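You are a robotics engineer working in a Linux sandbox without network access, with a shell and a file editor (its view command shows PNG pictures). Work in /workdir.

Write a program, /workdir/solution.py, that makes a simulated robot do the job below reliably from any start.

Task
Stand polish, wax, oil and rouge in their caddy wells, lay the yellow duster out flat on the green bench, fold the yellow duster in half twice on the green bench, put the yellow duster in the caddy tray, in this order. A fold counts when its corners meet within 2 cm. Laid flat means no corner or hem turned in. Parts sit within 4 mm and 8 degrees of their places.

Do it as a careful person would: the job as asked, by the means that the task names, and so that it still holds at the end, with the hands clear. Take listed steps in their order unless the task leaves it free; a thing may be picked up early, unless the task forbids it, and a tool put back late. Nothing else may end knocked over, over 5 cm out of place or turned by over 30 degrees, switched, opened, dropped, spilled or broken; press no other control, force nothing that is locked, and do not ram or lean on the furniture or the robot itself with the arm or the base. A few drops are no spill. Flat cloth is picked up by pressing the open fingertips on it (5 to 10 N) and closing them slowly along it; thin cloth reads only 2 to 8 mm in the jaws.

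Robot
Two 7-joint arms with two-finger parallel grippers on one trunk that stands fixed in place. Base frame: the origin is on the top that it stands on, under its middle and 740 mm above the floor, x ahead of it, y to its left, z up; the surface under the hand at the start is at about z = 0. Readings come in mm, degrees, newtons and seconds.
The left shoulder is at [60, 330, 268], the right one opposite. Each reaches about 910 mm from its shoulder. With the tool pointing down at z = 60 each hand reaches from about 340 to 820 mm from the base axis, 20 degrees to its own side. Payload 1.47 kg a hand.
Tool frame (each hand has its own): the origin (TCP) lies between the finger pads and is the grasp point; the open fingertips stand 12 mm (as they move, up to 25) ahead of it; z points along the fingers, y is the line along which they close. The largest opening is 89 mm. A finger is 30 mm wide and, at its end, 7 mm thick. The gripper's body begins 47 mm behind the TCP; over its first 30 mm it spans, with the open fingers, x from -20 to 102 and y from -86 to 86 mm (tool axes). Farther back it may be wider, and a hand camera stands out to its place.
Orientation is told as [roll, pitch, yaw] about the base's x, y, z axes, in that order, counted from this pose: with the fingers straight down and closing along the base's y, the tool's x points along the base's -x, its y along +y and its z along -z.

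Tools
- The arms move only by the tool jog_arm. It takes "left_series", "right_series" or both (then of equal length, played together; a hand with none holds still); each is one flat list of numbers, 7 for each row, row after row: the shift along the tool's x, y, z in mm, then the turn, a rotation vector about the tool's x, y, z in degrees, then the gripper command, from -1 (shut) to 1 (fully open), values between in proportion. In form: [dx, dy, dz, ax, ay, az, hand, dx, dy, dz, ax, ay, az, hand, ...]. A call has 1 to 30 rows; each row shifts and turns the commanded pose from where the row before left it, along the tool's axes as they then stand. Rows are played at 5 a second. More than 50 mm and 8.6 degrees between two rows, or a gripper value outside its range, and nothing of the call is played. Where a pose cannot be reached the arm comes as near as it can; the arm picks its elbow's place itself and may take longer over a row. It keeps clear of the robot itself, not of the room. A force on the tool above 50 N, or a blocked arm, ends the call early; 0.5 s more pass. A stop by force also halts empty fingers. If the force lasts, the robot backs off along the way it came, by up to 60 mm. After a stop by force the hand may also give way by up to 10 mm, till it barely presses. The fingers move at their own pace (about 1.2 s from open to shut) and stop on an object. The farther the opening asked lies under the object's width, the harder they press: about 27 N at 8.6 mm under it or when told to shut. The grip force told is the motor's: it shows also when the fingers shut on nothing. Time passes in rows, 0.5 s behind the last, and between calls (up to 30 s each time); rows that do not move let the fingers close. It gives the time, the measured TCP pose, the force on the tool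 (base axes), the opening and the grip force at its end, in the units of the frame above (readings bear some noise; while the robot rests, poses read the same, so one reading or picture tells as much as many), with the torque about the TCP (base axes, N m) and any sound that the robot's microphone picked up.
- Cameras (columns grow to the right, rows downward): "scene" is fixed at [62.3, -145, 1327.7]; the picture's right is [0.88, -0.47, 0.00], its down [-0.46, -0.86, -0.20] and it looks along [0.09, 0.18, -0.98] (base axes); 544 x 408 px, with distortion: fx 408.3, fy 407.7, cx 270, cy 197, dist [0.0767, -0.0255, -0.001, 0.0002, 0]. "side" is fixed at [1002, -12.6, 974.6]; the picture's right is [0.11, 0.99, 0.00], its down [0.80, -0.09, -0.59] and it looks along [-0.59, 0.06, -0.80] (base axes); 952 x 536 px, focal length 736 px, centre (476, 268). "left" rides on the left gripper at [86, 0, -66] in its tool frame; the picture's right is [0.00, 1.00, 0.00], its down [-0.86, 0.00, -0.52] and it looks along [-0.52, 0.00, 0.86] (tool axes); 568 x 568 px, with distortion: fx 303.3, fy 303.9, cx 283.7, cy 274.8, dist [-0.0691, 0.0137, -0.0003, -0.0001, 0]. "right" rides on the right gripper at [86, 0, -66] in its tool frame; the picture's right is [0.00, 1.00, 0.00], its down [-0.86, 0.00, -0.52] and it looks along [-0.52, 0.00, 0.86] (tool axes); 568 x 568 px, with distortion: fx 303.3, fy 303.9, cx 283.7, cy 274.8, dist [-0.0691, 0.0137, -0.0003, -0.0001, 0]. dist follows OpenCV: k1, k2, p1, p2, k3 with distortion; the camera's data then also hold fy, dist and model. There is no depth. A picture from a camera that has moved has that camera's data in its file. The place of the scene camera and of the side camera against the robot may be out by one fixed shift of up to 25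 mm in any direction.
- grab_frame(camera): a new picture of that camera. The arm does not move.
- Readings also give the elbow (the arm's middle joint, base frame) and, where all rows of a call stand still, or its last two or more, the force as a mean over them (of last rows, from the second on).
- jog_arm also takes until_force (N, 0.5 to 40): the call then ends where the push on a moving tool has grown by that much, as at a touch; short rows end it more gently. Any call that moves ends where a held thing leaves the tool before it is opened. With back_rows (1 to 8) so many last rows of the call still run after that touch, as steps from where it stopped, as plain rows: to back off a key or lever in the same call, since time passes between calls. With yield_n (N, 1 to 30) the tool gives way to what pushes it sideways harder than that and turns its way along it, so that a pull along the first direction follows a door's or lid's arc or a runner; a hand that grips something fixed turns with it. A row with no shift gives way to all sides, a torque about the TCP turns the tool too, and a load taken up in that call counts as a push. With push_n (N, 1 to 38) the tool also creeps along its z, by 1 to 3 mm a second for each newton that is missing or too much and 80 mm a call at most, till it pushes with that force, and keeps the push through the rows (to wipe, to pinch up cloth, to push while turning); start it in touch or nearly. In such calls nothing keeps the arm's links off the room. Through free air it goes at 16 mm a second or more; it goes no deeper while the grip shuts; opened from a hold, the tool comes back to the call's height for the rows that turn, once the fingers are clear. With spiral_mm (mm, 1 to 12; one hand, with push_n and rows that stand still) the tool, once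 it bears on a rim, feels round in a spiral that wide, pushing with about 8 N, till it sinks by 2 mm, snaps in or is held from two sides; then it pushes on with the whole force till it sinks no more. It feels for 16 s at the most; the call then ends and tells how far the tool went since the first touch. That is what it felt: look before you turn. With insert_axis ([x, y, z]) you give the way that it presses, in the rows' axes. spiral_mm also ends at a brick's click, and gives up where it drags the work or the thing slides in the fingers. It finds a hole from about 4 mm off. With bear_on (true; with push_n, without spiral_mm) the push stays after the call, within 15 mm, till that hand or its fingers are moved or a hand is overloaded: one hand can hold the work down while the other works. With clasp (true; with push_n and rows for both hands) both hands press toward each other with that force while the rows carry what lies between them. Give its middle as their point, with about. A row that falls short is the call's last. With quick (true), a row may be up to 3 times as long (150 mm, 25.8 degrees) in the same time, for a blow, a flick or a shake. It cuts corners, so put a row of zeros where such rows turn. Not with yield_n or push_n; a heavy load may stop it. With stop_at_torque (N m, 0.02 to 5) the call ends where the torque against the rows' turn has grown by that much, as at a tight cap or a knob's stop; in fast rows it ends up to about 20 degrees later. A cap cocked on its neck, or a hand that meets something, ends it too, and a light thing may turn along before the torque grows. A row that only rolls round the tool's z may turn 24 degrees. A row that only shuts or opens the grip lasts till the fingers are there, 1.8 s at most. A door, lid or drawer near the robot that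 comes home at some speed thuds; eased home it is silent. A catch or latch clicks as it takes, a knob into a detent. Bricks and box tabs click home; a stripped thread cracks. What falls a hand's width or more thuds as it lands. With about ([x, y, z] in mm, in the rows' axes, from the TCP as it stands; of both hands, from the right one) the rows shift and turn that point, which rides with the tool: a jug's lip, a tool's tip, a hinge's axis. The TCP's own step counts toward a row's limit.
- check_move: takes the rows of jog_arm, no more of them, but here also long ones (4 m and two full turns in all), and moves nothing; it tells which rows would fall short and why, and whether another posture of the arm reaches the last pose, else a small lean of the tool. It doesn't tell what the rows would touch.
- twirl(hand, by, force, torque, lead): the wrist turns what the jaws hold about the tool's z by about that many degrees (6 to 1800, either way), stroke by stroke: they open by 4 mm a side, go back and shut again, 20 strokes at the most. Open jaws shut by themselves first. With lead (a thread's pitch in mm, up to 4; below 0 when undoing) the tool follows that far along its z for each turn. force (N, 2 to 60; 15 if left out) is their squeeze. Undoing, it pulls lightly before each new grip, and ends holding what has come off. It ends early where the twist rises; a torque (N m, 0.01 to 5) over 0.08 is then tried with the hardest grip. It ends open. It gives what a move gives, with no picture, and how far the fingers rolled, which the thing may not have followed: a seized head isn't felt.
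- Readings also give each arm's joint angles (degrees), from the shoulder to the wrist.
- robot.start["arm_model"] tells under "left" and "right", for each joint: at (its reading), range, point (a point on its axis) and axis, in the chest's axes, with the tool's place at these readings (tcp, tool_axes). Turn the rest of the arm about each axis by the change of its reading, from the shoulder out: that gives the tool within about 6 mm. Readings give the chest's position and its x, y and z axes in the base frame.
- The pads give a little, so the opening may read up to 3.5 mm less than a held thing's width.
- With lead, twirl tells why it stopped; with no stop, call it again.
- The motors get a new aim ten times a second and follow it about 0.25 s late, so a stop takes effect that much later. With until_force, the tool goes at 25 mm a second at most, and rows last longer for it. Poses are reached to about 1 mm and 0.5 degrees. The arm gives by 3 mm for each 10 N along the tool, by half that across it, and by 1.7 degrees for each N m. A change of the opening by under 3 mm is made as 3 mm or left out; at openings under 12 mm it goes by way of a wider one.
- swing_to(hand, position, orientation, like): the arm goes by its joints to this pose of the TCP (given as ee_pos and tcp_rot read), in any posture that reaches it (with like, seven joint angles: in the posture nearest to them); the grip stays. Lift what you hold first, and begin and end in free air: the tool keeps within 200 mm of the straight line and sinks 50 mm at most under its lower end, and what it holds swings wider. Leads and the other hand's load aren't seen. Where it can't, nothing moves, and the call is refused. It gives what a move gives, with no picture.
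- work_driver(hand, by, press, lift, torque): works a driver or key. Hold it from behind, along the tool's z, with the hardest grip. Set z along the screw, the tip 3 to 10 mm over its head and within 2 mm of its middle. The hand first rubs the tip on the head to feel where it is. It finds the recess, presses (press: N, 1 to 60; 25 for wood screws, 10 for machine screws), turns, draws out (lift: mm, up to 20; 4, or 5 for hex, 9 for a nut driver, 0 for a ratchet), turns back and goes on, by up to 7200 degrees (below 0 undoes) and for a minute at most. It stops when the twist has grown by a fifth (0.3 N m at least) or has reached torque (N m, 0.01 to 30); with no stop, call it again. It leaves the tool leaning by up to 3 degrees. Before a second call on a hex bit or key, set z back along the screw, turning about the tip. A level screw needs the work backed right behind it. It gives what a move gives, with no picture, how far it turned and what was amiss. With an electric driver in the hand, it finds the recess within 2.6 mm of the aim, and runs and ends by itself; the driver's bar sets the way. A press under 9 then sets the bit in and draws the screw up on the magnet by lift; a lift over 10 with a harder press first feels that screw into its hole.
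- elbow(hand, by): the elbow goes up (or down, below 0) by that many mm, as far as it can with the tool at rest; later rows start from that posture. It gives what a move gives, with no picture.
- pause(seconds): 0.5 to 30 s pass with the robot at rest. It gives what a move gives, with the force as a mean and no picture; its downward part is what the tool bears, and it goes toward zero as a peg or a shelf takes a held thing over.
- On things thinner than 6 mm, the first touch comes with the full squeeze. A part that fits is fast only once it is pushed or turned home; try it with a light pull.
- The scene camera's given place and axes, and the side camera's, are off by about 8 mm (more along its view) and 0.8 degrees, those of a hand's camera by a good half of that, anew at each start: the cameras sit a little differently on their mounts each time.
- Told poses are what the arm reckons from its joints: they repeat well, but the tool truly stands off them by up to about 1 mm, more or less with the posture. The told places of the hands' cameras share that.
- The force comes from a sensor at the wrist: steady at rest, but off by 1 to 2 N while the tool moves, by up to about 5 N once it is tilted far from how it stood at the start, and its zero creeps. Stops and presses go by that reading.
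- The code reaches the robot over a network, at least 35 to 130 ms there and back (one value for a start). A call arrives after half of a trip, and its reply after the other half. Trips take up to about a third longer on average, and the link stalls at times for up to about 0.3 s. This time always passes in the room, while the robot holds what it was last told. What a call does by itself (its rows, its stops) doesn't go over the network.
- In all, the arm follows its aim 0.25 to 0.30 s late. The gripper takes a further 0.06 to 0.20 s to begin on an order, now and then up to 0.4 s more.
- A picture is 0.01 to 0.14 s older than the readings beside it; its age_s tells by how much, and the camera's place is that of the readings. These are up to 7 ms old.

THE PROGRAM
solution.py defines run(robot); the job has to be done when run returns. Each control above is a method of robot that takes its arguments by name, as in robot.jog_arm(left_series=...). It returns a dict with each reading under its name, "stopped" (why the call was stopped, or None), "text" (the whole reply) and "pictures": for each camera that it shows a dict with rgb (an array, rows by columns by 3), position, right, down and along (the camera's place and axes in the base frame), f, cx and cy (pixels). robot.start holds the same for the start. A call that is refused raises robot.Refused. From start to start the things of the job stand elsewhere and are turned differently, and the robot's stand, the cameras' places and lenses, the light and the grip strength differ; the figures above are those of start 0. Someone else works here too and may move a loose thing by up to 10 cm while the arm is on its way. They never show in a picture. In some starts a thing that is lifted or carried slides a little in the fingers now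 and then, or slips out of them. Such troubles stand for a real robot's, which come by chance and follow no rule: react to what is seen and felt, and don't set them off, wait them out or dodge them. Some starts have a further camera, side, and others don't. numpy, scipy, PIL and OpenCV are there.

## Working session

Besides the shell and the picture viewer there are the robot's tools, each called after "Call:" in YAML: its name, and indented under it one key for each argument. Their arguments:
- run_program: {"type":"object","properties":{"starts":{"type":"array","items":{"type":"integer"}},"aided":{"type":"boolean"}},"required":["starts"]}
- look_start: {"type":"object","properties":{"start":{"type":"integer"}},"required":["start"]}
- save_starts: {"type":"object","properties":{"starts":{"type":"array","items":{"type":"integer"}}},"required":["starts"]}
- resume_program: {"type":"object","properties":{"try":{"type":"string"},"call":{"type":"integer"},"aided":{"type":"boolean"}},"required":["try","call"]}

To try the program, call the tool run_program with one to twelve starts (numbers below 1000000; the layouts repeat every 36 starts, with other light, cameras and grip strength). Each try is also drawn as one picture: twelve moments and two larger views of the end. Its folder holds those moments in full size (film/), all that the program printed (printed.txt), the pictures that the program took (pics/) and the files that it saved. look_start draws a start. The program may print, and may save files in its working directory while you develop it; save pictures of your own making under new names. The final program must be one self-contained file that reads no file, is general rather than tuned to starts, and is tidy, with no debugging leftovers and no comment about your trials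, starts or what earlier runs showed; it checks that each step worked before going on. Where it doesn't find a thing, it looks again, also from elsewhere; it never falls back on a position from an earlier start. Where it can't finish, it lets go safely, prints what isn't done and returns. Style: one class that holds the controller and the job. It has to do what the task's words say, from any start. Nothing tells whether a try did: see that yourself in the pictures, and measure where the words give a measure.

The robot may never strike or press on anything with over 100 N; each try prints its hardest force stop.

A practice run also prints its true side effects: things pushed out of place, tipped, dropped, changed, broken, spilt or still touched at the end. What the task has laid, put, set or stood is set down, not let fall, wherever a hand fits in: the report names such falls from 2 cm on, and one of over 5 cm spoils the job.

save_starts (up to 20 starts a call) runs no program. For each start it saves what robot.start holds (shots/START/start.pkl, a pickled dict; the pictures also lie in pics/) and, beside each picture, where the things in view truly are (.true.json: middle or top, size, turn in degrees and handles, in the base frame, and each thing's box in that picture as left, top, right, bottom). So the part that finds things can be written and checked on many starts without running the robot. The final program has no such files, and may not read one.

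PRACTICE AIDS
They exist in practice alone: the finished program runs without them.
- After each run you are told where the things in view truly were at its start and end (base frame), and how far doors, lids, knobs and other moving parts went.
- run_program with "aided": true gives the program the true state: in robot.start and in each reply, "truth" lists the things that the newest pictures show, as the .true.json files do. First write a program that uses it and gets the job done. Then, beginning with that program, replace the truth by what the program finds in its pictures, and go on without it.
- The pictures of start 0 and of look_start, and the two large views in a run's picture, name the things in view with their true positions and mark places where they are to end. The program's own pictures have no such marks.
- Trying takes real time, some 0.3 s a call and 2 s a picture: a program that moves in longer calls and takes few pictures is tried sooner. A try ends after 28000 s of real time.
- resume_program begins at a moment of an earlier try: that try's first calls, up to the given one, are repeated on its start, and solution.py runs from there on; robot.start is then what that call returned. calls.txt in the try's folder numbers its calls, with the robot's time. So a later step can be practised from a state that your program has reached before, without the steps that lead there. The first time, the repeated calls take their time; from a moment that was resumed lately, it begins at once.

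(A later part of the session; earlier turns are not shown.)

Call:
run_program:
  starts: [95,96,97,98,99,100,101,102,103,104,105,106]
  aided: true

```text
start 95: the program ran to its end; ended at 802 s after 360 calls; force stops 0; side effects: none; picture: runs/064_start95/film.png
truly, at the start (base frame, mm): small oil bottle middle [512.0, 170.0, 53.0], turned 90.0 degrees; brass polish bottle middle [256.0, 150.0, 57.0], turned 175.0 degrees; wax tin middle [368.0, 127.0, 34.0], turned -49.0 degrees; red rouge bar middle [448.0, 170.0, 44.0], turned 90.0 degrees; yellow duster middle [350.0, -22.0, 22.0], its own corners [[379.0, 21.0, 1.0], [464.0, -22.0, 1.0], [318.0, 8.0, 50.0], [271.0, 59.0, 1.0]], 21% lying open; green bench top [200.0, 195.0, 0.0], turned -90.0 degrees; caddy tray top [429.0, 351.0, 14.0], turned 90.0 degrees; oak polishing caddy middle [400.0, 351.0, 25.0], turned 90.0 degrees; polishing board middle [400.0, 295.0, 5.0], turned 90.0 degrees
truly, at the end (base frame, mm): small oil bottle middle [289.0, 378.0, 58.0], turned -173.0 degrees; brass polish bottle middle [290.0, 264.0, 62.0], turned -58.0 degrees; wax tin middle [289.0, 327.0, 39.0], turned 57.0 degrees; red rouge bar middle [289.0, 432.0, 49.0], turned 90.0 degrees; yellow duster middle [438.0, -60.0, 8.0], its own corners [[566.0, -210.0, 15.0], [535.0, 16.0, 9.0], [297.0, -6.0, 2.0], [275.0, -183.0, 1.0]], 59% lying open; green bench top [200.0, 195.0, 0.0], turned -90.0 degrees; caddy tray top [428.0, 349.0, 14.0], turned 90.0 degrees; polishing board middle [400.0, 295.0, 5.0], turned 90.0 degrees; oak polishing caddy middle [399.0, 349.0, 25.0], turned 90.0 degrees

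start 96: the program ran to its end; ended at 798 s after 358 calls; force stops 0; side effects: none; picture: runs/064_start96/film.png
truly, at the start (base frame, mm): small oil bottle middle [512.0, 170.0, 53.0], turned 90.0 degrees; brass polish bottle middle [308.0, 195.0, 57.0], turned -31.0 degrees; wax tin middle [270.0, 127.0, 34.0], turned -74.0 degrees; red rouge bar middle [375.0, 187.0, 44.0], turned -133.0 degrees; yellow duster middle [395.0, -42.0, 21.0], its own corners [[433.0, -2.0, 1.0], [509.0, -81.0, 1.0], [398.0, -18.0, 53.0], [328.0, 59.0, 1.0]], 22% lying open; green bench top [200.0, 195.0, 0.0], turned -90.0 degrees; caddy tray top [429.0, 351.0, 14.0], turned 90.0 degrees; oak polishing caddy middle [400.0, 351.0, 25.0], turned 90.0 degrees; polishing board middle [400.0, 295.0, 5.0], turned 90.0 degrees
truly, at the end (base frame, mm): small oil bottle middle [290.0, 381.0, 58.0], turned -156.0 degrees; brass polish bottle middle [291.0, 265.0, 62.0], turned 122.0 degrees; wax tin middle [292.0, 329.0, 39.0], turned 72.0 degrees; red rouge bar middle [291.0, 434.0, 49.0], turned -90.0 degrees; yellow duster middle [534.0, -94.0, 20.0], its own corners [[473.0, -125.0, 11.0], [456.0, -144.0, 1.0], [506.0, 5.0, 9.0], [509.0, -69.0, 14.0]], 15% lying open; green bench top [200.0, 195.0, 0.0], turned -90.0 degrees; caddy tray top [429.0, 351.0, 14.0], turned 90.0 degrees; polishing board middle [400.0, 295.0, 5.0], turned 90.0 degrees; oak polishing caddy middle [400.0, 351.0, 25.0], turned 90.0 degrees

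start 97: the program ran to its end; ended at 778 s after 326 calls; force stops 0; side effects: none; picture: runs/064_start97/film.png
truly, at the start (base frame, mm): small oil bottle middle [512.0, 170.0, 53.0], turned 90.0 degrees; brass polish bottle middle [373.0, 194.0, 57.0], turned -50.0 degrees; wax tin middle [358.0, 124.0, 34.0], turned -169.0 degrees; red rouge bar middle [434.0, 185.0, 44.0], turned -103.0 degrees; yellow duster middle [422.0, -89.0, 22.0], its own corners [[460.0, -41.0, 1.0], [535.0, -127.0, 1.0], [406.0, -59.0, 54.0], [392.0, -16.0, 1.0]], 21% lying open; green bench top [200.0, 195.0, 0.0], turned -90.0 degrees; caddy tray top [429.0, 351.0, 14.0], turned 90.0 degrees; oak polishing caddy middle [400.0, 351.0, 25.0], turned 90.0 degrees; polishing board middle [400.0, 295.0, 5.0], turned 90.0 degrees
truly, at the end (base frame, mm): small oil bottle middle [292.0, 381.0, 58.0], turned -148.0 degrees; brass polish bottle middle [290.0, 266.0, 62.0], turned 88.0 degrees; wax tin middle [291.0, 328.0, 39.0], turned -34.0 degrees; red rouge bar middle [291.0, 436.0, 49.0], turned 90.0 degrees; yellow duster middle [386.0, -16.0, 15.0], its own corners [[492.0, 26.0, 14.0], [394.0, -86.0, 41.0], [359.0, -134.0, 27.0], [376.0, -40.0, 32.0]], 23% lying open; green bench top [200.0, 195.0, 0.0], turned -90.0 degrees; caddy tray top [429.0, 351.0, 14.0], turned 90.0 degrees; polishing board middle [400.0, 295.0, 5.0], turned 90.0 degrees; oak polishing caddy middle [400.0, 351.0, 25.0], turned 90.0 degrees

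start 98: the program ran to its end; ended at 835 s after 358 calls; force stops 0; side effects: none; picture: runs/064_start98/film.png
truly, at the start (base frame, mm): small oil bottle middle [512.0, 170.0, 53.0], turned 90.0 degrees; brass polish bottle middle [264.0, 149.0, 57.0], turned 107.0 degrees; wax tin middle [366.0, 136.0, 34.0], turned 170.0 degrees; red rouge bar middle [478.0, 67.0, 18.0], turned 68.0 degrees; yellow duster middle [387.0, -64.0, 22.0], its own corners [[423.0, -18.0, 1.0], [509.0, -78.0, 4.0], [346.0, -29.0, 41.0], [275.0, -3.0, 1.0]], 22% lying open; green bench top [200.0, 195.0, 0.0], turned -90.0 degrees; caddy tray top [429.0, 351.0, 14.0], turned 90.0 degrees; oak polishing caddy middle [400.0, 351.0, 25.0], turned 90.0 degrees; polishing board middle [400.0, 295.0, 5.0], turned 90.0 degrees
truly, at the end (base frame, mm): small oil bottle middle [285.0, 373.0, 58.0], turned -151.0 degrees; brass polish bottle middle [284.0, 258.0, 62.0], turned -93.0 degrees; wax tin middle [286.0, 320.0, 39.0], turned -81.0 degrees; red rouge bar middle [284.0, 427.0, 49.0], turned 90.0 degrees; yellow duster middle [446.0, -73.0, 10.0], its own corners [[548.0, -237.0, 14.0], [345.0, -59.0, 1.0], [545.0, 101.0, 12.0], [315.0, -79.0, 6.0]], 41% lying open; green bench top [200.0, 195.0, 0.0], turned -90.0 degrees; caddy tray top [423.0, 343.0, 14.0], turned 90.0 degrees; polishing board middle [400.0, 295.0, 5.0], turned 90.0 degrees; oak polishing caddy middle [394.0, 343.0, 25.0], turned 90.0 degrees

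start 99: the program ran to its end; ended at 777 s after 334 calls; force stops 0; side effects: none; picture: runs/064_start99/film.png
truly, at the start (base frame, mm): small oil bottle middle [512.0, 170.0, 53.0], turned 90.0 degrees; brass polish bottle middle [300.0, 132.0, 57.0], turned -97.0 degrees; wax tin middle [360.0, 143.0, 34.0], turned 88.0 degrees; red rouge bar middle [471.0, 202.0, 44.0], turned -93.0 degrees; yellow duster middle [421.0, -42.0, 24.0], its own corners [[452.0, 0.0, 1.0], [524.0, -78.0, 1.0], [423.0, -6.0, 61.0], [382.0, 42.0, 1.0]], 20% lying open; green bench top [200.0, 195.0, 0.0], turned -90.0 degrees; caddy tray top [429.0, 351.0, 14.0], turned 90.0 degrees; oak polishing caddy middle [400.0, 351.0, 25.0], turned 90.0 degrees; polishing board middle [400.0, 295.0, 5.0], turned 90.0 degrees
truly, at the end (base frame, mm): small oil bottle middle [290.0, 377.0, 58.0], turned -149.0 degrees; brass polish bottle middle [291.0, 263.0, 62.0], turned -13.0 degrees; wax tin middle [290.0, 323.0, 39.0], turned -162.0 degrees; red rouge bar middle [289.0, 431.0, 49.0], turned -89.0 degrees; yellow duster middle [491.0, -80.0, 2.0], its own corners [[567.0, -248.0, 1.0], [567.0, 85.0, 1.0], [569.0, 86.0, 2.0], [557.0, -239.0, 16.0]], 51% lying open; green bench top [200.0, 195.0, 0.0], turned -90.0 degrees; caddy tray top [428.0, 349.0, 14.0], turned 91.0 degrees

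start 100: the program ran to its end; ended at 806 s after 354 calls; force stops 0; side effects: none; picture: runs/064_start100/film.png
truly, at the start (base frame, mm): small oil bottle middle [512.0, 170.0, 53.0], turned 90.0 degrees; brass polish bottle middle [274.0, 159.0, 57.0], turned -55.0 degrees; wax tin middle [379.0, 123.0, 34.0], turned 67.0 degrees; red rouge bar middle [534.0, 214.0, 44.0], turned 178.0 degrees; yellow duster middle [391.0, -6.0, 24.0], its own corners [[403.0, 58.0, 1.0], [500.0, 5.0, 1.0], [396.0, 24.0, 59.0], [335.0, 42.0, 9.0]], 20% lying open; green bench top [200.0, 195.0, 0.0], turned -90.0 degrees; caddy tray top [429.0, 351.0, 14.0], turned 90.0 degrees; oak polishing caddy middle [400.0, 351.0, 25.0], turned 90.0 degrees; polishing board middle [400.0, 295.0, 5.0], turned 90.0 degrees
truly, at the end (base frame, mm): small oil bottle middle [292.0, 379.0, 58.0], turned -82.0 degrees; brass polish bottle middle [292.0, 264.0, 62.0], turned 89.0 degrees; wax tin middle [292.0, 328.0, 39.0], turned -165.0 degrees; red rouge bar middle [291.0, 434.0, 49.0], turned -90.0 degrees; yellow duster middle [485.0, -51.0, 11.0], its own corners [[371.0, 40.0, 1.0], [404.0, -9.0, 11.0], [511.0, -186.0, 1.0], [565.0, -175.0, 11.0]], 28% lying open; green bench top [200.0, 195.0, 0.0], turned -90.0 degrees; caddy tray top [430.0, 350.0, 14.0], turned 90.0 degrees; polishing board middle [400.0, 295.0, 5.0], turned 90.0 degrees; oak polishing caddy middle [401.0, 350.0, 25.0], turned 90.0 degrees

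start 101: the program ran to its end; ended at 786 s after 336 calls; force stops 0; side effects: none; picture: runs/064_start101/film.png
truly, at the start (base frame, mm): small oil bottle middle [512.0, 170.0, 53.0], turned 90.0 degrees; brass polish bottle middle [303.0, 55.0, 19.0], turned 2.0 degrees; wax tin middle [437.0, 110.0, 32.0], turned -99.0 degrees; red rouge bar middle [467.0, 174.0, 44.0], turned 175.0 degrees; yellow duster middle [355.0, -50.0, 19.0], its own corners [[387.0, 12.0, 1.0], [479.0, -58.0, 1.0], [314.0, -19.0, 44.0], [301.0, 12.0, 1.0]], 23% lying open; green bench top [200.0, 195.0, 0.0], turned -90.0 degrees; caddy tray top [429.0, 351.0, 14.0], turned 90.0 degrees; oak polishing caddy middle [400.0, 351.0, 25.0], turned 90.0 degrees; polishing board middle [400.0, 295.0, 5.0], turned 90.0 degrees
truly, at the end (base frame, mm): small oil bottle middle [282.0, 378.0, 58.0], turned -178.0 degrees; brass polish bottle middle [286.0, 263.0, 62.0], turned 90.0 degrees; wax tin middle [284.0, 327.0, 39.0], turned 129.0 degrees; red rouge bar middle [281.0, 434.0, 49.0], turned -88.0 degrees; yellow duster middle [517.0, -87.0, -13.0], its own corners [[378.0, -268.0, 6.0], [622.0, -226.0, -96.0], [607.0, 92.0, -80.0], [370.0, 53.0, 27.0]], 74% lying open; green bench top [200.0, 195.0, 0.0], turned -90.0 degrees; caddy tray top [422.0, 353.0, 14.0], turned 92.0 degrees; polishing board middle [400.0, 295.0, 5.0], turned 90.0 degrees; oak polishing caddy middle [393.0, 352.0, 25.0], turned 92.0 degrees

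start 102: the program ran to its end; ended at 935 s after 410 calls; force stops 0; side effects: none; picture: runs/064_start102/film.png
truly, at the start (base frame, mm): small oil bottle middle [512.0, 170.0, 53.0], turned 90.0 degrees; brass polish bottle middle [223.0, 52.0, 19.0], turned 155.0 degrees; wax tin middle [328.0, 144.0, 34.0], turned -65.0 degrees; red rouge bar middle [448.0, 123.0, 44.0], turned 104.0 degrees; yellow duster middle [381.0, -42.0, 22.0], its own corners [[414.0, 3.0, 1.0], [486.0, -91.0, 3.0], [364.0, -13.0, 52.0], [339.0, 39.0, 1.0]], 21% lying open; green bench top [200.0, 195.0, 0.0], turned -90.0 degrees; caddy tray top [429.0, 351.0, 14.0], turned 90.0 degrees; oak polishing caddy middle [400.0, 351.0, 25.0], turned 90.0 degrees; polishing board middle [400.0, 295.0, 5.0], turned 90.0 degrees
truly, at the end (base frame, mm): small oil bottle middle [292.0, 381.0, 58.0], turned -178.0 degrees; brass polish bottle middle [292.0, 265.0, 62.0], turned 16.0 degrees; wax tin middle [291.0, 329.0, 39.0], turned 57.0 degrees; red rouge bar middle [291.0, 434.0, 49.0], turned -90.0 degrees; yellow duster middle [433.0, 357.0, 18.0], its own corners [[513.0, 295.0, 26.0], [512.0, 290.0, 24.0], [516.0, 277.0, 21.0], [514.0, 274.0, 16.0]], 27% lying open; green bench top [200.0, 195.0, 0.0], turned -90.0 degrees; caddy tray top [429.0, 351.0, 14.0], turned 90.0 degrees; oak polishing caddy middle [400.0, 351.0, 25.0], turned 90.0 degrees; polishing board middle [400.0, 295.0, 5.0], turned 90.0 degrees

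start 103: the program ran to its end; ended at 770 s after 320 calls; force stops 0; side effects: none; picture: runs/064_start103/film.png
truly, at the start (base frame, mm): small oil bottle middle [512.0, 170.0, 53.0], turned 90.0 degrees; brass polish bottle middle [275.0, 177.0, 57.0], turned 131.0 degrees; wax tin middle [365.0, 139.0, 34.0], turned -98.0 degrees; red rouge bar middle [434.0, 140.0, 44.0], turned -88.0 degrees; yellow duster middle [343.0, -26.0, 22.0], its own corners [[384.0, 29.0, 1.0], [458.0, -63.0, 1.0], [334.0, 9.0, 45.0], [291.0, 51.0, 1.0]], 22% lying open; green bench top [200.0, 195.0, 0.0], turned -90.0 degrees; caddy tray top [429.0, 351.0, 14.0], turned 90.0 degrees; oak polishing caddy middle [400.0, 351.0, 25.0], turned 90.0 degrees; polishing board middle [400.0, 295.0, 5.0], turned 90.0 degrees
truly, at the end (base frame, mm): small oil bottle middle [291.0, 381.0, 58.0], turned -146.0 degrees; brass polish bottle middle [290.0, 266.0, 62.0], turned -67.0 degrees; wax tin middle [291.0, 329.0, 39.0], turned 46.0 degrees; red rouge bar middle [290.0, 436.0, 49.0], turned 90.0 degrees; yellow duster middle [495.0, -91.0, 9.0], its own corners [[447.0, 56.0, 1.0], [393.0, 34.0, 4.0], [509.0, -256.0, 14.0], [527.0, -254.0, 10.0]], 31% lying open; green bench top [200.0, 195.0, 0.0], turned -90.0 degrees; caddy tray top [429.0, 351.0, 14.0], turned 90.0 degrees; polishing board middle [400.0, 295.0, 5.0], turned 90.0 degrees; oak polishing caddy middle [400.0, 351.0, 25.0], turned 90.0 degrees

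start 104: the program ran to its end; ended at 787 s after 338 calls; force stops 0; side effects: none; picture: runs/064_start104/film.png
truly, at the start (base frame, mm): small oil bottle middle [512.0, 170.0, 53.0], turned 90.0 degrees; brass polish bottle middle [295.0, 128.0, 57.0], turned -159.0 degrees; wax tin middle [375.0, 137.0, 34.0], turned -155.0 degrees; red rouge bar middle [298.0, 200.0, 44.0], turned -149.0 degrees; yellow duster middle [329.0, -66.0, 23.0], its own corners [[374.0, -4.0, 1.0], [447.0, -94.0, 10.0], [301.0, -37.0, 54.0], [301.0, -1.0, 1.0]], 21% lying open; green bench top [200.0, 195.0, 0.0], turned -90.0 degrees; caddy tray top [429.0, 351.0, 14.0], turned 90.0 degrees; oak polishing caddy middle [400.0, 351.0, 25.0], turned 90.0 degrees; polishing board middle [400.0, 295.0, 5.0], turned 90.0 degrees
truly, at the end (base frame, mm): small oil bottle middle [290.0, 381.0, 58.0], turned -81.0 degrees; brass polish bottle middle [291.0, 266.0, 62.0], turned -5.0 degrees; wax tin middle [292.0, 329.0, 39.0], turned -56.0 degrees; red rouge bar middle [292.0, 436.0, 49.0], turned -90.0 degrees; yellow duster middle [416.0, -123.0, 13.0], its own corners [[413.0, 30.0, 2.0], [495.0, -141.0, 1.0], [413.0, -288.0, 4.0], [329.0, -182.0, 7.0]], 35% lying open; green bench top [200.0, 195.0, 0.0], turned -90.0 degrees; caddy tray top [429.0, 351.0, 14.0], turned 90.0 degrees; polishing board middle [400.0, 295.0, 5.0], turned 90.0 degrees; oak polishing caddy middle [400.0, 351.0, 25.0], turned 90.0 degrees

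start 105: the program ran to its end; ended at 825 s after 356 calls; force stops 0; side effects: none; picture: runs/064_start105/film.png
truly, at the start (base frame, mm): small oil bottle middle [512.0, 170.0, 53.0], turned 90.0 degrees; brass polish bottle middle [270.0, 150.0, 57.0], turned -146.0 degrees; wax tin middle [380.0, 183.0, 34.0], turned 17.0 degrees; red rouge bar middle [513.0, 70.0, 12.0], turned -161.0 degrees; yellow duster middle [292.0, -76.0, 23.0], its own corners [[340.0, -26.0, 1.0], [404.0, -115.0, 1.0], [262.0, -39.0, 59.0], [283.0, 0.0, 1.0]], 21% lying open; green bench top [200.0, 195.0, 0.0], turned -90.0 degrees; caddy tray top [429.0, 351.0, 14.0], turned 90.0 degrees; polishing board middle [400.0, 295.0, 5.0], turned 90.0 degrees; oak polishing caddy middle [400.0, 351.0, 25.0], turned 90.0 degrees
truly, at the end (base frame, mm): small oil bottle middle [284.0, 382.0, 58.0], turned -168.0 degrees; brass polish bottle middle [285.0, 267.0, 62.0], turned -17.0 degrees; wax tin middle [285.0, 328.0, 39.0], turned -168.0 degrees; red rouge bar middle [285.0, 436.0, 49.0], turned -90.0 degrees; yellow duster middle [442.0, -71.0, 6.0], its own corners [[347.0, 114.0, 1.0], [523.0, 45.0, 3.0], [512.0, -243.0, 3.0], [321.0, -209.0, 1.0]], 67% lying open; green bench top [200.0, 195.0, 0.0], turned -90.0 degrees; caddy tray top [423.0, 352.0, 14.0], turned 90.0 degrees; polishing board middle [400.0, 295.0, 5.0], turned 90.0 degrees; oak polishing caddy middle [394.0, 352.0, 25.0], turned 90.0 degrees

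start 106: the program ran to its end; ended at 887 s after 393 calls; force stops 0; side effects: none; picture: runs/064_start106/film.png
truly, at the start (base frame, mm): small oil bottle middle [512.0, 170.0, 53.0], turned 90.0 degrees; brass polish bottle middle [205.0, 54.0, 19.0], turned 176.0 degrees; wax tin middle [370.0, 170.0, 34.0], turned 90.0 degrees; red rouge bar middle [540.0, 60.0, 18.0], turned 179.0 degrees; yellow duster middle [419.0, -53.0, 24.0], its own corners [[452.0, -5.0, 1.0], [530.0, -55.0, 1.0], [404.0, -24.0, 60.0], [366.0, 21.0, 2.0]], 21% lying open; green bench top [200.0, 195.0, 0.0], turned -90.0 degrees; caddy tray top [429.0, 351.0, 14.0], turned 90.0 degrees; oak polishing caddy middle [400.0, 351.0, 25.0], turned 90.0 degrees; polishing board middle [400.0, 295.0, 5.0], turned 90.0 degrees
truly, at the end (base frame, mm): small oil bottle middle [284.0, 380.0, 58.0], turned -170.0 degrees; brass polish bottle middle [285.0, 265.0, 62.0], turned -85.0 degrees; wax tin middle [283.0, 328.0, 39.0], turned -159.0 degrees; red rouge bar middle [285.0, 435.0, 49.0], turned -90.0 degrees; yellow duster middle [553.0, -21.0, 0.0], its own corners [[627.0, 56.0, -3.0], [620.0, 58.0, -12.0], [624.0, 63.0, -19.0], [607.0, 56.0, -24.0]], 25% lying open; green bench top [200.0, 195.0, 0.0], turned -90.0 degrees; caddy tray top [423.0, 350.0, 14.0], turned 90.0 degrees; polishing board middle [400.0, 295.0, 5.0], turned 90.0 degrees; oak polishing caddy middle [394.0, 350.0, 25.0], turned 90.0 degrees
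```

```bash
cd /workdir; grep -nE "FLAT|TRUE (fold|turned|stowed)|folded|turned|push|slid|lower half|SCOOP|CYCLE|STOWED|HITCH" runs/064_start*/log.txt | cut -c1-230 | head -250
```

```text
runs/064_start100/log.txt:93:[144 326s 721r] FLAT
runs/064_start100/log.txt:97:[157 355s 804r] TRUE fold1 [[565, 91, 1], [565, 85, 6], [567, -250, 9], [565, -244, 6]] 19.0 51.0 max 341.1
runs/064_start100/log.txt:98:[157 355s 804r] folded [[399.3, -249.4], [566.4, -251.1], [562.8, 87.2], [401.7, 85.0]] excess [-3.9, 2.1, 4.4, 8.2] blunt 2.0 wavy 5.4 rough 2.0 ridge 3.799999952316284
runs/064_start100/log.txt:99:[157 355s 804r] push 6
runs/064_start100/log.txt:101:[169 379s 869r] TRUE turned [[286, 83, 1], [292, 83, 7], [625, 85, -8], [620, 81, -7]] 18.0 51.0 max 339.1
runs/064_start100/log.txt:102:[169 379s 869r] turned [[289.7, -82.4], [609.3, -82.4], [617.7, 83.4], [288.0, 81.4]] rough 6.400000095367432
runs/064_start100/log.txt:103:[169 379s 869r] CYCLE HITCH the duster's layers have slid on each other
runs/064_start100/log.txt:145:[262 598s 1929r] FLAT
runs/064_start100/log.txt:149:[275 631s 2056r] TRUE fold1 [[570, -249, 1], [569, -243, 12], [570, 93, 2], [571, 86, 1]] 12.0 52.0 max 342.0
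runs/064_start100/log.txt:150:[275 631s 2056r] folded [[405.5, -245.1], [570.2, -250.8], [568.6, 91.2], [403.9, 83.2]] excess [-0.2, -0.2, -1.7, 12.0] blunt 3.3 wavy 6.8 rough 2.4000000953674316 ridge 2.799999952316284
runs/064_start100/log.txt:151:[275 631s 2056r] push 6
runs/064_start100/log.txt:153:[286 655s 2129r] TRUE turned [[621, 82, -19], [622, 85, -4], [288, 84, 3], [294, 85, 1]] 9.0 51.0 max 334.1
runs/064_start100/log.txt:154:[286 655s 2129r] turned [[291.8, -81.9], [620.6, -82.5], [613.3, 85.1], [286.2, 82.3]] rough 3.5
runs/064_start100/log.txt:161:[295 676s 2213r] slid 0.0
runs/064_start100/log.txt:164:[302 686s 2255r] TRUE fold2 [[286, 74, 14], [288, 78, 5], [283, 89, 3], [289, 89, 1]] 17.0 28.0 max 20.1
runs/064_start100/log.txt:165:[302 686s 2255r] folded [[283.2, -87.6], [446.2, -83.0], [453.2, 87.1], [281.9, 85.6]] excess [-1.9, 5.2, 6.3, 8.2] blunt 2.3 wavy 9.8 rough 2.299999952316284 ridge 3.4000000953674316
runs/064_start100/log.txt:166:[302 686s 2255r] lower half 165.7
runs/064_start100/log.txt:168:[316 713s 2337r] snap slid [[614, 48, 10], [615, 47, -1], [623, 52, -11], [617, 45, -18]] 17.0 0.3
runs/064_start100/log.txt:172:[322 728s 2375r] CYCLE HITCH the jaws do not hold the duster's layers evenly
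runs/064_start101/log.txt:14:[22 48s 111r] HITCH the duster lay against the polish
runs/064_start102/log.txt:12:[15 32s 43r] HITCH stopped in row 5 (left hand): the held thing left the tool; the commanded pose is now the measured one
runs/064_start102/log.txt:79:[108 247s 333r] HITCH stopped in row 18 (left hand): the held thing left the tool; the commanded pose is now the measured one
runs/064_start102/log.txt:152:[250 604s 1782r] HITCH stopped in row 1 (left hand): the held thing left the tool; the commanded pose is now the measured one
runs/064_start102/log.txt:157:[264 636s 1882r] HITCH stopped in row 1 (left hand): the held thing left the tool; the commanded pose is now the measured one
runs/064_start102/log.txt:184:[338 775s 2331r] FLAT
runs/064_start102/log.txt:188:[351 808s 2447r] TRUE fold1 [[571, -250, 1], [571, -245, 3], [569, 90, 7], [568, 86, 2]] 11.0 51.0 max 340.1
runs/064_start102/log.txt:189:[351 808s 2447r] folded [[402.6, -243.3], [568.2, -247.4], [568.6, 91.6], [401.8, 85.4]] excess [0.7, 1.9, -1.3, 9.0] blunt 1.5 wavy 8.8 rough 4.099999904632568 ridge 3.0
runs/064_start102/log.txt:190:[351 808s 2447r] push 6
runs/064_start102/log.txt:192:[363 832s 2529r] TRUE turned [[616, 86, -29], [624, 88, -13], [294, 87, 7], [297, 86, 3]] 10.0 51.0 max 330.6
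runs/064_start102/log.txt:193:[363 832s 2529r] turned [[298.2, -78.9], [599.9, -77.3], [613.1, 87.4], [293.1, 87.9]] rough 4.0
runs/064_start102/log.txt:200:[372 853s 2613r] slid 0.0
runs/064_start102/log.txt:203:[379 864s 2649r] TRUE fold2 [[297, 74, 18], [298, 80, 10], [293, 87, 6], [297, 86, 1]] 18.0 27.0 max 20.8
runs/064_start102/log.txt:204:[379 864s 2649r] folded [[298.1, -86.4], [460.1, -77.6], [462.4, 93.6], [294.0, 86.0]] excess [-2.8, 3.5, 6.2, 7.4] blunt 1.1 wavy 5.8 rough 2.299999952316284 ridge 3.0999999046325684
runs/064_start102/log.txt:205:[379 864s 2649r] lower half 165.6
runs/064_start102/log.txt:207:[393 891s 2725r] snap slid [[617, 50, 12], [620, 49, 5], [626, 53, -5], [623, 50, -9]] 16.0 0.3
runs/064_start102/log.txt:214:[408 930s 2858r] TRUE stowed [[513, 295, 26], [512, 290, 24], [516, 277, 21], [514, 274, 16]] 33.0 27.0 max 23.3
runs/064_start102/log.txt:215:[408 930s 2858r] folded [[358.0, 274.4], [515.0, 275.0], [517.8, 443.3], [343.6, 444.2]] excess [-8.0, 3.4, 5.4, 9.2] blunt 3.0 wavy 11.5 rough 7.199999809265137 ridge 6.0
runs/064_start102/log.txt:216:[408 930s 2858r] CYCLE HITCH the duster's corners do not meet
runs/064_start103/log.txt:26:[34 73s 101r] HITCH stopped in row 12 (left hand): the held thing left the tool; the commanded pose is now the measured one
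runs/064_start103/log.txt:90:[127 293s 565r] HITCH the left hand has no proper hold of the duster
runs/064_start103/log.txt:103:[153 365s 833r] HITCH the right hand has no proper hold of the duster
runs/064_start103/log.txt:146:[258 618s 1973r] FLAT
runs/064_start103/log.txt:150:[271 648s 2075r] TRUE fold1 [[568, 90, 3], [567, 88, 1], [571, -247, 1], [562, -235, 16]] 16.0 52.0 max 337.0
runs/064_start103/log.txt:151:[271 648s 2075r] folded [[401.9, -245.4], [568.7, -247.5], [567.9, 89.4], [403.0, 88.5]] excess [-0.1, 1.8, 4.0, 6.9] blunt 3.7 wavy 6.7 rough 7.099999904632568 ridge 4.300000190734863
runs/064_start103/log.txt:152:[271 648s 2075r] CYCLE HITCH the duster's corners do not meet
runs/064_start103/log.txt:165:[295 709s 2350r] HITCH the left hand has no proper hold of the duster
runs/064_start104/log.txt:41:[55 124s 172r] HITCH stopped in row 19 (left hand): the held thing left the tool; the commanded pose is now the measured one
runs/064_start104/log.txt:66:[91 209s 293r] HITCH stopped in row 4 (left hand): the held thing left the tool; the commanded pose is now the measured one
runs/064_start104/log.txt:139:[235 535s 1487r] FLAT
runs/064_start104/log.txt:143:[248 568s 1655r] TRUE fold1 [[569, -248, 1], [570, -242, 9], [567, 88, 7], [568, 86, 2]] 14.0 52.0 max 336.1
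runs/064_start104/log.txt:144:[248 568s 1655r] folded [[403.1, -246.7], [569.7, -245.9], [568.9, 91.1], [401.8, 89.0]] excess [1.5, 2.1, 5.7, 7.0] blunt 2.7 wavy 4.7 rough 6.599999904632568 ridge 4.900000095367432
runs/064_start104/log.txt:145:[248 568s 1655r] CYCLE HITCH the duster's corners do not meet
runs/064_start105/log.txt:129:[222 526s 1483r] HITCH stopped in row 1 (right hand): the held thing left the tool; the commanded pose is now the measured one
runs/064_start105/log.txt:134:[237 548s 1554r] FLAT
runs/064_start105/log.txt:138:[251 583s 1694r] TRUE fold1 [[565, -251, 2], [567, -250, 1], [570, 85, 1], [568, 80, 3]] 9.0 50.0 max 336.0
runs/064_start105/log.txt:139:[251 583s 1694r] folded [[399.0, -248.6], [564.8, -250.3], [568.0, 84.0], [402.3, 85.7]] excess [0.7, 0.9, 4.3, 4.4] blunt 3.1 wavy 5.6 rough 2.0999999046325684 ridge 2.5
runs/064_start105/log.txt:140:[251 583s 1694r] push 6
runs/064_start105/log.txt:141:[262 606s 1770r] TRUE turned [[617, 86, -18], [611, 86, -23], [291, 86, 1], [296, 85, 3]] 8.0 51.0 max 326.6
runs/064_start105/log.txt:142:[262 606s 1770r] turned [[292.5, -80.2], [607.2, -79.3], [603.4, 89.5], [291.8, 86.4]] rough 3.0999999046325684
runs/064_start105/log.txt:149:[271 628s 1853r] slid 0.0
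runs/064_start105/log.txt:152:[278 638s 1894r] TRUE fold2 [[299, 95, 5], [309, 86, 27], [296, 98, 1], [300, 96, 3]] 27.0 26.0 max 31.4
runs/064_start105/log.txt:153:[278 638s 1894r] folded [[420.3, -99.7], [458.6, 67.3], [296.8, 96.8], [260.9, -64.8]] excess [-1.8, -0.5, 0.6, 6.4] blunt 2.7 wavy 3.4 rough 4.099999904632568 ridge 8.600000381469727
runs/064_start105/log.txt:154:[278 638s 1894r] CYCLE HITCH the duster's corners do not meet
runs/064_start105/log.txt:166:[302 701s 2144r] HITCH stopped in row 1 (left hand): the held thing left the tool; the commanded pose is now the measured one
runs/064_start106/log.txt:135:[229 532s 1425r] FLAT
runs/064_start106/log.txt:139:[242 565s 1610r] TRUE fold1 [[570, -250, 1], [569, -236, 3], [564, 92, 8], [569, 83, 1]] 18.0 52.0 max 342.1
runs/064_start106/log.txt:140:[242 565s 1610r] folded [[402.6, -246.1], [569.8, -247.0], [569.3, 93.4], [411.7, 92.9]] excess [-7.5, 2.2, 9.2, 10.4] blunt 4.7 wavy 7.4 rough 4.800000190734863 ridge 4.099999904632568
runs/064_start106/log.txt:141:[242 565s 1610r] CYCLE HITCH the duster's corners do not meet
runs/064_start106/log.txt:154:[267 622s 1857r] HITCH stopped in row 1 (right hand): the held thing left the tool; the commanded pose is now the measured one
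runs/064_start106/log.txt:160:[279 650s 1959r] HITCH stopped in row 1 (right hand): the held thing left the tool; the commanded pose is now the measured one
runs/064_start106/log.txt:181:[329 754s 2336r] FLAT
runs/064_start106/log.txt:185:[342 784s 2440r] TRUE fold1 [[567, -251, 1], [565, -242, 9], [571, 87, 8], [570, 85, 1]] 13.0 51.0 max 338.1
runs/064_start106/log.txt:186:[342 784s 2441r] folded [[401.2, -247.1], [566.4, -249.0], [570.0, 89.3], [404.1, 87.8]] excess [0.2, 0.9, 4.9, 8.4] blunt 1.9 wavy 6.1 rough 2.5999999046325684 ridge 2.799999952316284
runs/064_start106/log.txt:187:[342 784s 2441r] push 6
runs/064_start106/log.txt:189:[353 807s 2522r] TRUE turned [[612, 85, -27], [622, 84, -5], [293, 88, 7], [295, 87, 1]] 9.0 52.0 max 329.2
runs/064_start106/log.txt:190:[353 807s 2522r] turned [[295.5, -77.9], [607.5, -78.4], [620.3, 85.7], [292.9, 88.9]] rough 2.799999952316284
runs/064_start106/log.txt:197:[362 828s 2611r] slid 2.0
runs/064_start106/log.txt:200:[369 839s 2652r] TRUE fold2 [[296, 79, 21], [298, 82, 10], [290, 89, 5], [292, 88, 1]] 21.0 26.0 max 22.3
runs/064_start106/log.txt:201:[369 839s 2652r] folded [[292.6, -79.4], [455.8, -77.1], [457.8, 94.1], [292.3, 87.9]] excess [-1.8, 0.6, 2.3, 6.2] blunt 0.5 wavy 3.5 rough 2.4000000953674316 ridge 3.200000047683716
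runs/064_start106/log.txt:202:[369 839s 2652r] lower half 165.6
runs/064_start106/log.txt:205:[383 865s 2722r] snap slid [[621, 47, 14], [621, 47, 1], [624, 54, -9], [610, 49, -18]] 18.0 0.3
runs/064_start106/log.txt:209:[389 880s 2757r] CYCLE HITCH the jaws do not hold the duster's layers evenly
runs/064_start95/log.txt:59:[80 173s 252r] HITCH stopped in row 1 (left hand): the held thing left the tool; the commanded pose is now the measured one
runs/064_start95/log.txt:90:[139 306s 670r] HITCH the right hand has no proper hold of the duster
runs/064_start95/log.txt:136:[255 554s 1693r] FLAT
runs/064_start95/log.txt:140:[268 585s 1813r] TRUE fold1 [[567, 84, 1], [569, 82, 8], [568, -249, 2], [567, -248, 1]] 10.0 50.0 max 333.0
runs/064_start95/log.txt:141:[268 585s 1813r] folded [[398.9, -247.9], [565.5, -250.7], [567.6, 84.7], [400.9, 84.7]] excess [1.7, 1.7, 2.7, 5.4] blunt 3.1 wavy 6.3 rough 2.5999999046325684 ridge 3.200000047683716
runs/064_start95/log.txt:142:[268 585s 1813r] push 6
runs/064_start95/log.txt:143:[279 609s 1896r] TRUE turned [[295, 86, 1], [298, 88, 8], [615, 89, -21], [612, 88, -21]] 10.0 50.0 max 320.8
runs/064_start95/log.txt:144:[279 609s 1896r] turned [[294.7, -78.0], [611.3, -77.9], [605.0, 91.0], [294.1, 87.8]] rough 3.799999952316284
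runs/064_start95/log.txt:151:[288 630s 1991r] slid 3.0
runs/064_start95/log.txt:154:[295 641s 2040r] TRUE fold2 [[295, 94, 1], [297, 94, 9], [302, 90, 8], [305, 86, 15]] 21.0 26.0 max 19.0
runs/064_start95/log.txt:155:[295 641s 2040r] folded [[252.8, -64.8], [409.9, -104.5], [454.5, 60.1], [294.8, 93.7]] excess [-2.9, -1.8, -1.1, 5.6] blunt 1.9 wavy 2.6 rough 4.0 ridge 12.699999809265137
runs/064_start95/log.txt:156:[295 641s 2040r] HITCH ignored the duster's corners do not meet
runs/064_start95/log.txt:157:[295 641s 2040r] lower half 159.8
runs/064_start95/log.txt:159:[309 667s 2130r] snap slid [[617, 50, -15], [624, 48, -8], [623, 41, -3], [624, 36, 7]] 20.0 0.3
runs/064_start95/log.txt:163:[315 682s 2172r] CYCLE HITCH the jaws do not hold the duster's layers evenly
runs/064_start96/log.txt:124:[225 492s 1387r] FLAT
runs/064_start96/log.txt:128:[238 525s 1565r] TRUE fold1 [[571, -247, 1], [572, -248, 3], [569, 87, 8], [566, 86, 6]] 10.0 52.0 max 335.1
runs/064_start96/log.txt:129:[238 525s 1565r] folded [[404.2, -249.7], [572.1, -248.4], [569.2, 87.7], [400.8, 85.4]] excess [2.9, 3.4, 5.1, 6.1] blunt 2.2 wavy 5.7 rough 1.7999999523162842 ridge 2.5999999046325684
runs/064_start96/log.txt:130:[238 525s 1565r] push 9
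runs/064_start96/log.txt:132:[249 548s 1656r] TRUE turned [[621, 82, -16], [624, 85, -12], [294, 89, 8], [295, 84, 5]] 9.0 51.0 max 330.6
runs/064_start96/log.txt:133:[249 548s 1657r] turned [[290.7, -79.0], [610.2, -81.9], [614.6, 85.2], [293.0, 88.9]] rough 2.9000000953674316
runs/064_start96/log.txt:140:[258 568s 1742r] slid 0.0
runs/064_start96/log.txt:143:[265 578s 1785r] TRUE fold2 [[297, 88, 8], [296, 89, 6], [287, 88, 3], [288, 84, 1]] 19.0 27.0 max 12.1
runs/064_start96/log.txt:144:[265 578s 1785r] folded [[288.3, -80.8], [451.9, -78.2], [453.0, 93.3], [288.2, 89.5]] excess [-1.4, -0.1, 5.2, 6.5] blunt 4.5 wavy 3.6 rough 3.799999952316284 ridge 3.200000047683716
runs/064_start96/log.txt:145:[265 578s 1785r] lower half 164.6
runs/064_start96/log.txt:148:[280 605s 1863r] snap slid [[623, 41, 4], [624, 43, 2], [622, 52, 0], [618, 51, -1]] 18.0 0.3
runs/064_start96/log.txt:152:[286 620s 1900r] CYCLE HITCH the jaws do not hold the duster's layers evenly
runs/064_start96/log.txt:158:[300 651s 2020r] HITCH stopped in row 1 (right hand): the held thing left the tool; the commanded pose is now the measured one
runs/064_start97/log.txt:122:[213 509s 1469r] FLAT
runs/064_start97/log.txt:126:[227 540s 1634r] TRUE fold1 [[571, 81, 1], [561, -252, 1], [565, -256, 3], [572, 79, 2]] 19.0 51.0 max 337.1
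runs/064_start97/log.txt:127:[227 540s 1634r] folded [[401.2, -250.1], [564.3, -254.1], [569.8, 82.4], [404.5, 84.3]] excess [-1.9, 0.4, 4.4, 6.6] blunt 2.9 wavy 5.7 rough 1.899999976158142 ridge 3.200000047683716
runs/064_start97/log.txt:128:[227 540s 1634r] push 6
runs/064_start97/log.txt:129:[237 562s 1723r] TRUE turned [[294, 85, 1], [623, 78, -14], [625, 84, -13], [296, 87, 2]] 7.0 51.0 max 331.3
runs/064_start97/log.txt:130:[237 562s 1723r] turned [[292.0, -78.6], [622.4, -83.3], [616.7, 85.4], [293.6, 84.9]] rough 3.0999999046325684
runs/064_start97/log.txt:137:[246 583s 1814r] slid 1.0
runs/064_start97/log.txt:140:[253 594s 1857r] TRUE fold2 [[285, 85, 1], [298, 81, 7], [296, 87, 5], [287, 87, 2]] 19.0 26.0 max 14.9
runs/064_start97/log.txt:141:[253 594s 1858r] folded [[278.2, -78.0], [443.6, -84.0], [451.4, 88.7], [285.6, 88.8]] excess [0.5, 0.8, 1.9, 7.9] blunt 5.2 wavy 5.2 rough 6.5 ridge 8.199999809265137
runs/064_start97/log.txt:142:[253 594s 1858r] HITCH ignored the duster's corners do not meet
runs/064_start97/log.txt:143:[253 594s 1858r] lower half 165.7
runs/064_start97/log.txt:145:[267 621s 1938r] snap slid [[612, 52, -13], [617, 38, 2], [620, 40, -5], [615, 49, -12]] 18.0 0.3
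runs/064_start97/log.txt:152:[282 660s 2126r] TRUE stowed [[514, 278, 15], [498, 292, 23], [498, 281, 23], [513, 279, 17]] 36.0 28.0 max 22.7
runs/064_start97/log.txt:153:[282 660s 2126r] folded [[349.1, 275.4], [514.5, 280.3], [519.5, 443.5], [341.2, 448.0]] excess [-1.8, 0.5, 7.7, 13.3] blunt 2.5 wavy 3.8 rough 4.800000190734863 ridge 13.399999618530273
runs/064_start97/log.txt:154:[282 660s 2126r] CYCLE HITCH the duster's corners do not meet
runs/064_start97/log.txt:167:[310 730s 2444r] HITCH the left hand has no proper hold of the duster
runs/064_start98/log.txt:102:[145 356s 733r] HITCH stopped in row 1 (left hand): the held thing left the tool; the commanded pose is now the measured one
runs/064_start98/log.txt:137:[239 551s 1467r] FLAT
runs/064_start98/log.txt:141:[253 581s 1619r] TRUE fold1 [[569, 86, 3], [569, -247, 1], [570, -251, 5], [567, 81, 8]] 8.0 50.0 max 337.0
runs/064_start98/log.txt:142:[253 581s 1619r] folded [[401.7, -248.2], [567.9, -251.0], [568.0, 84.0], [400.6, 85.2]] excess [1.2, 2.4, 3.4, 5.0] blunt 1.3 wavy 6.0 rough 1.899999976158142 ridge 2.5999999046325684
runs/064_start98/log.txt:143:[253 581s 1619r] push 6
runs/064_start98/log.txt:145:[265 606s 1709r] TRUE turned [[290, 84, 2], [613, 83, -16], [624, 89, -9], [296, 83, 8]] 8.0 51.0 max 334.2
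runs/064_start98/log.txt:146:[265 606s 1709r] turned [[291.0, -82.4], [613.4, -79.1], [616.7, 87.7], [291.0, 84.1]] rough 2.9000000953674316
runs/064_start98/log.txt:153:[274 629s 1799r] slid 2.0
runs/064_start98/log.txt:156:[281 640s 1843r] TRUE fold2 [[289, 89, 3], [301, 86, 16], [298, 92, 8], [293, 87, 8]] 31.0 26.0 max 17.9
runs/064_start98/log.txt:157:[281 640s 1844r] folded [[259.7, -74.5], [420.9, -102.6], [446.7, 73.5], [291.6, 93.1]] excess [-8.6, -1.4, 5.5, 13.0] blunt 6.2 wavy 6.8 rough 2.700000047683716 ridge 10.5
runs/064_start98/log.txt:158:[281 640s 1844r] HITCH ignored the duster's corners do not meet
runs/064_start98/log.txt:159:[281 640s 1844r] lower half 159.8
runs/064_start98/log.txt:161:[294 667s 1929r] snap slid [[613, 50, -12], [623, 34, 8], [622, 42, -4], [618, 44, -2]] 28.0 0.2
runs/064_start98/log.txt:165:[299 680s 1968r] CYCLE HITCH the jaws do not hold the duster's layers evenly
runs/064_start98/log.txt:177:[327 750s 2244r] HITCH stopped in row 3 (left hand): the held thing left the tool; the commanded pose is now the measured one
runs/064_start99/log.txt:143:[257 612s 2071r] HITCH the right hand has no proper hold of the duster
runs/064_start99/log.txt:167:[319 744s 2537r] FLAT
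runs/064_start99/log.txt:171:[332 773s 2640r] TRUE fold1 [[567, -248, 1], [567, 85, 1], [569, 86, 2], [557, -239, 16]] 16.0 51.0 max 334.0
runs/064_start99/log.txt:172:[332 773s 2640r] folded [[399.4, -247.0], [565.6, -248.2], [566.8, 87.5], [401.1, 85.0]] excess [0.7, 1.1, 2.0, 5.7] blunt 3.4 wavy 5.9 rough 6.599999904632568 ridge 3.0999999046325684
runs/064_start99/log.txt:173:[332 773s 2640r] CYCLE HITCH the duster's corners do not meet
```

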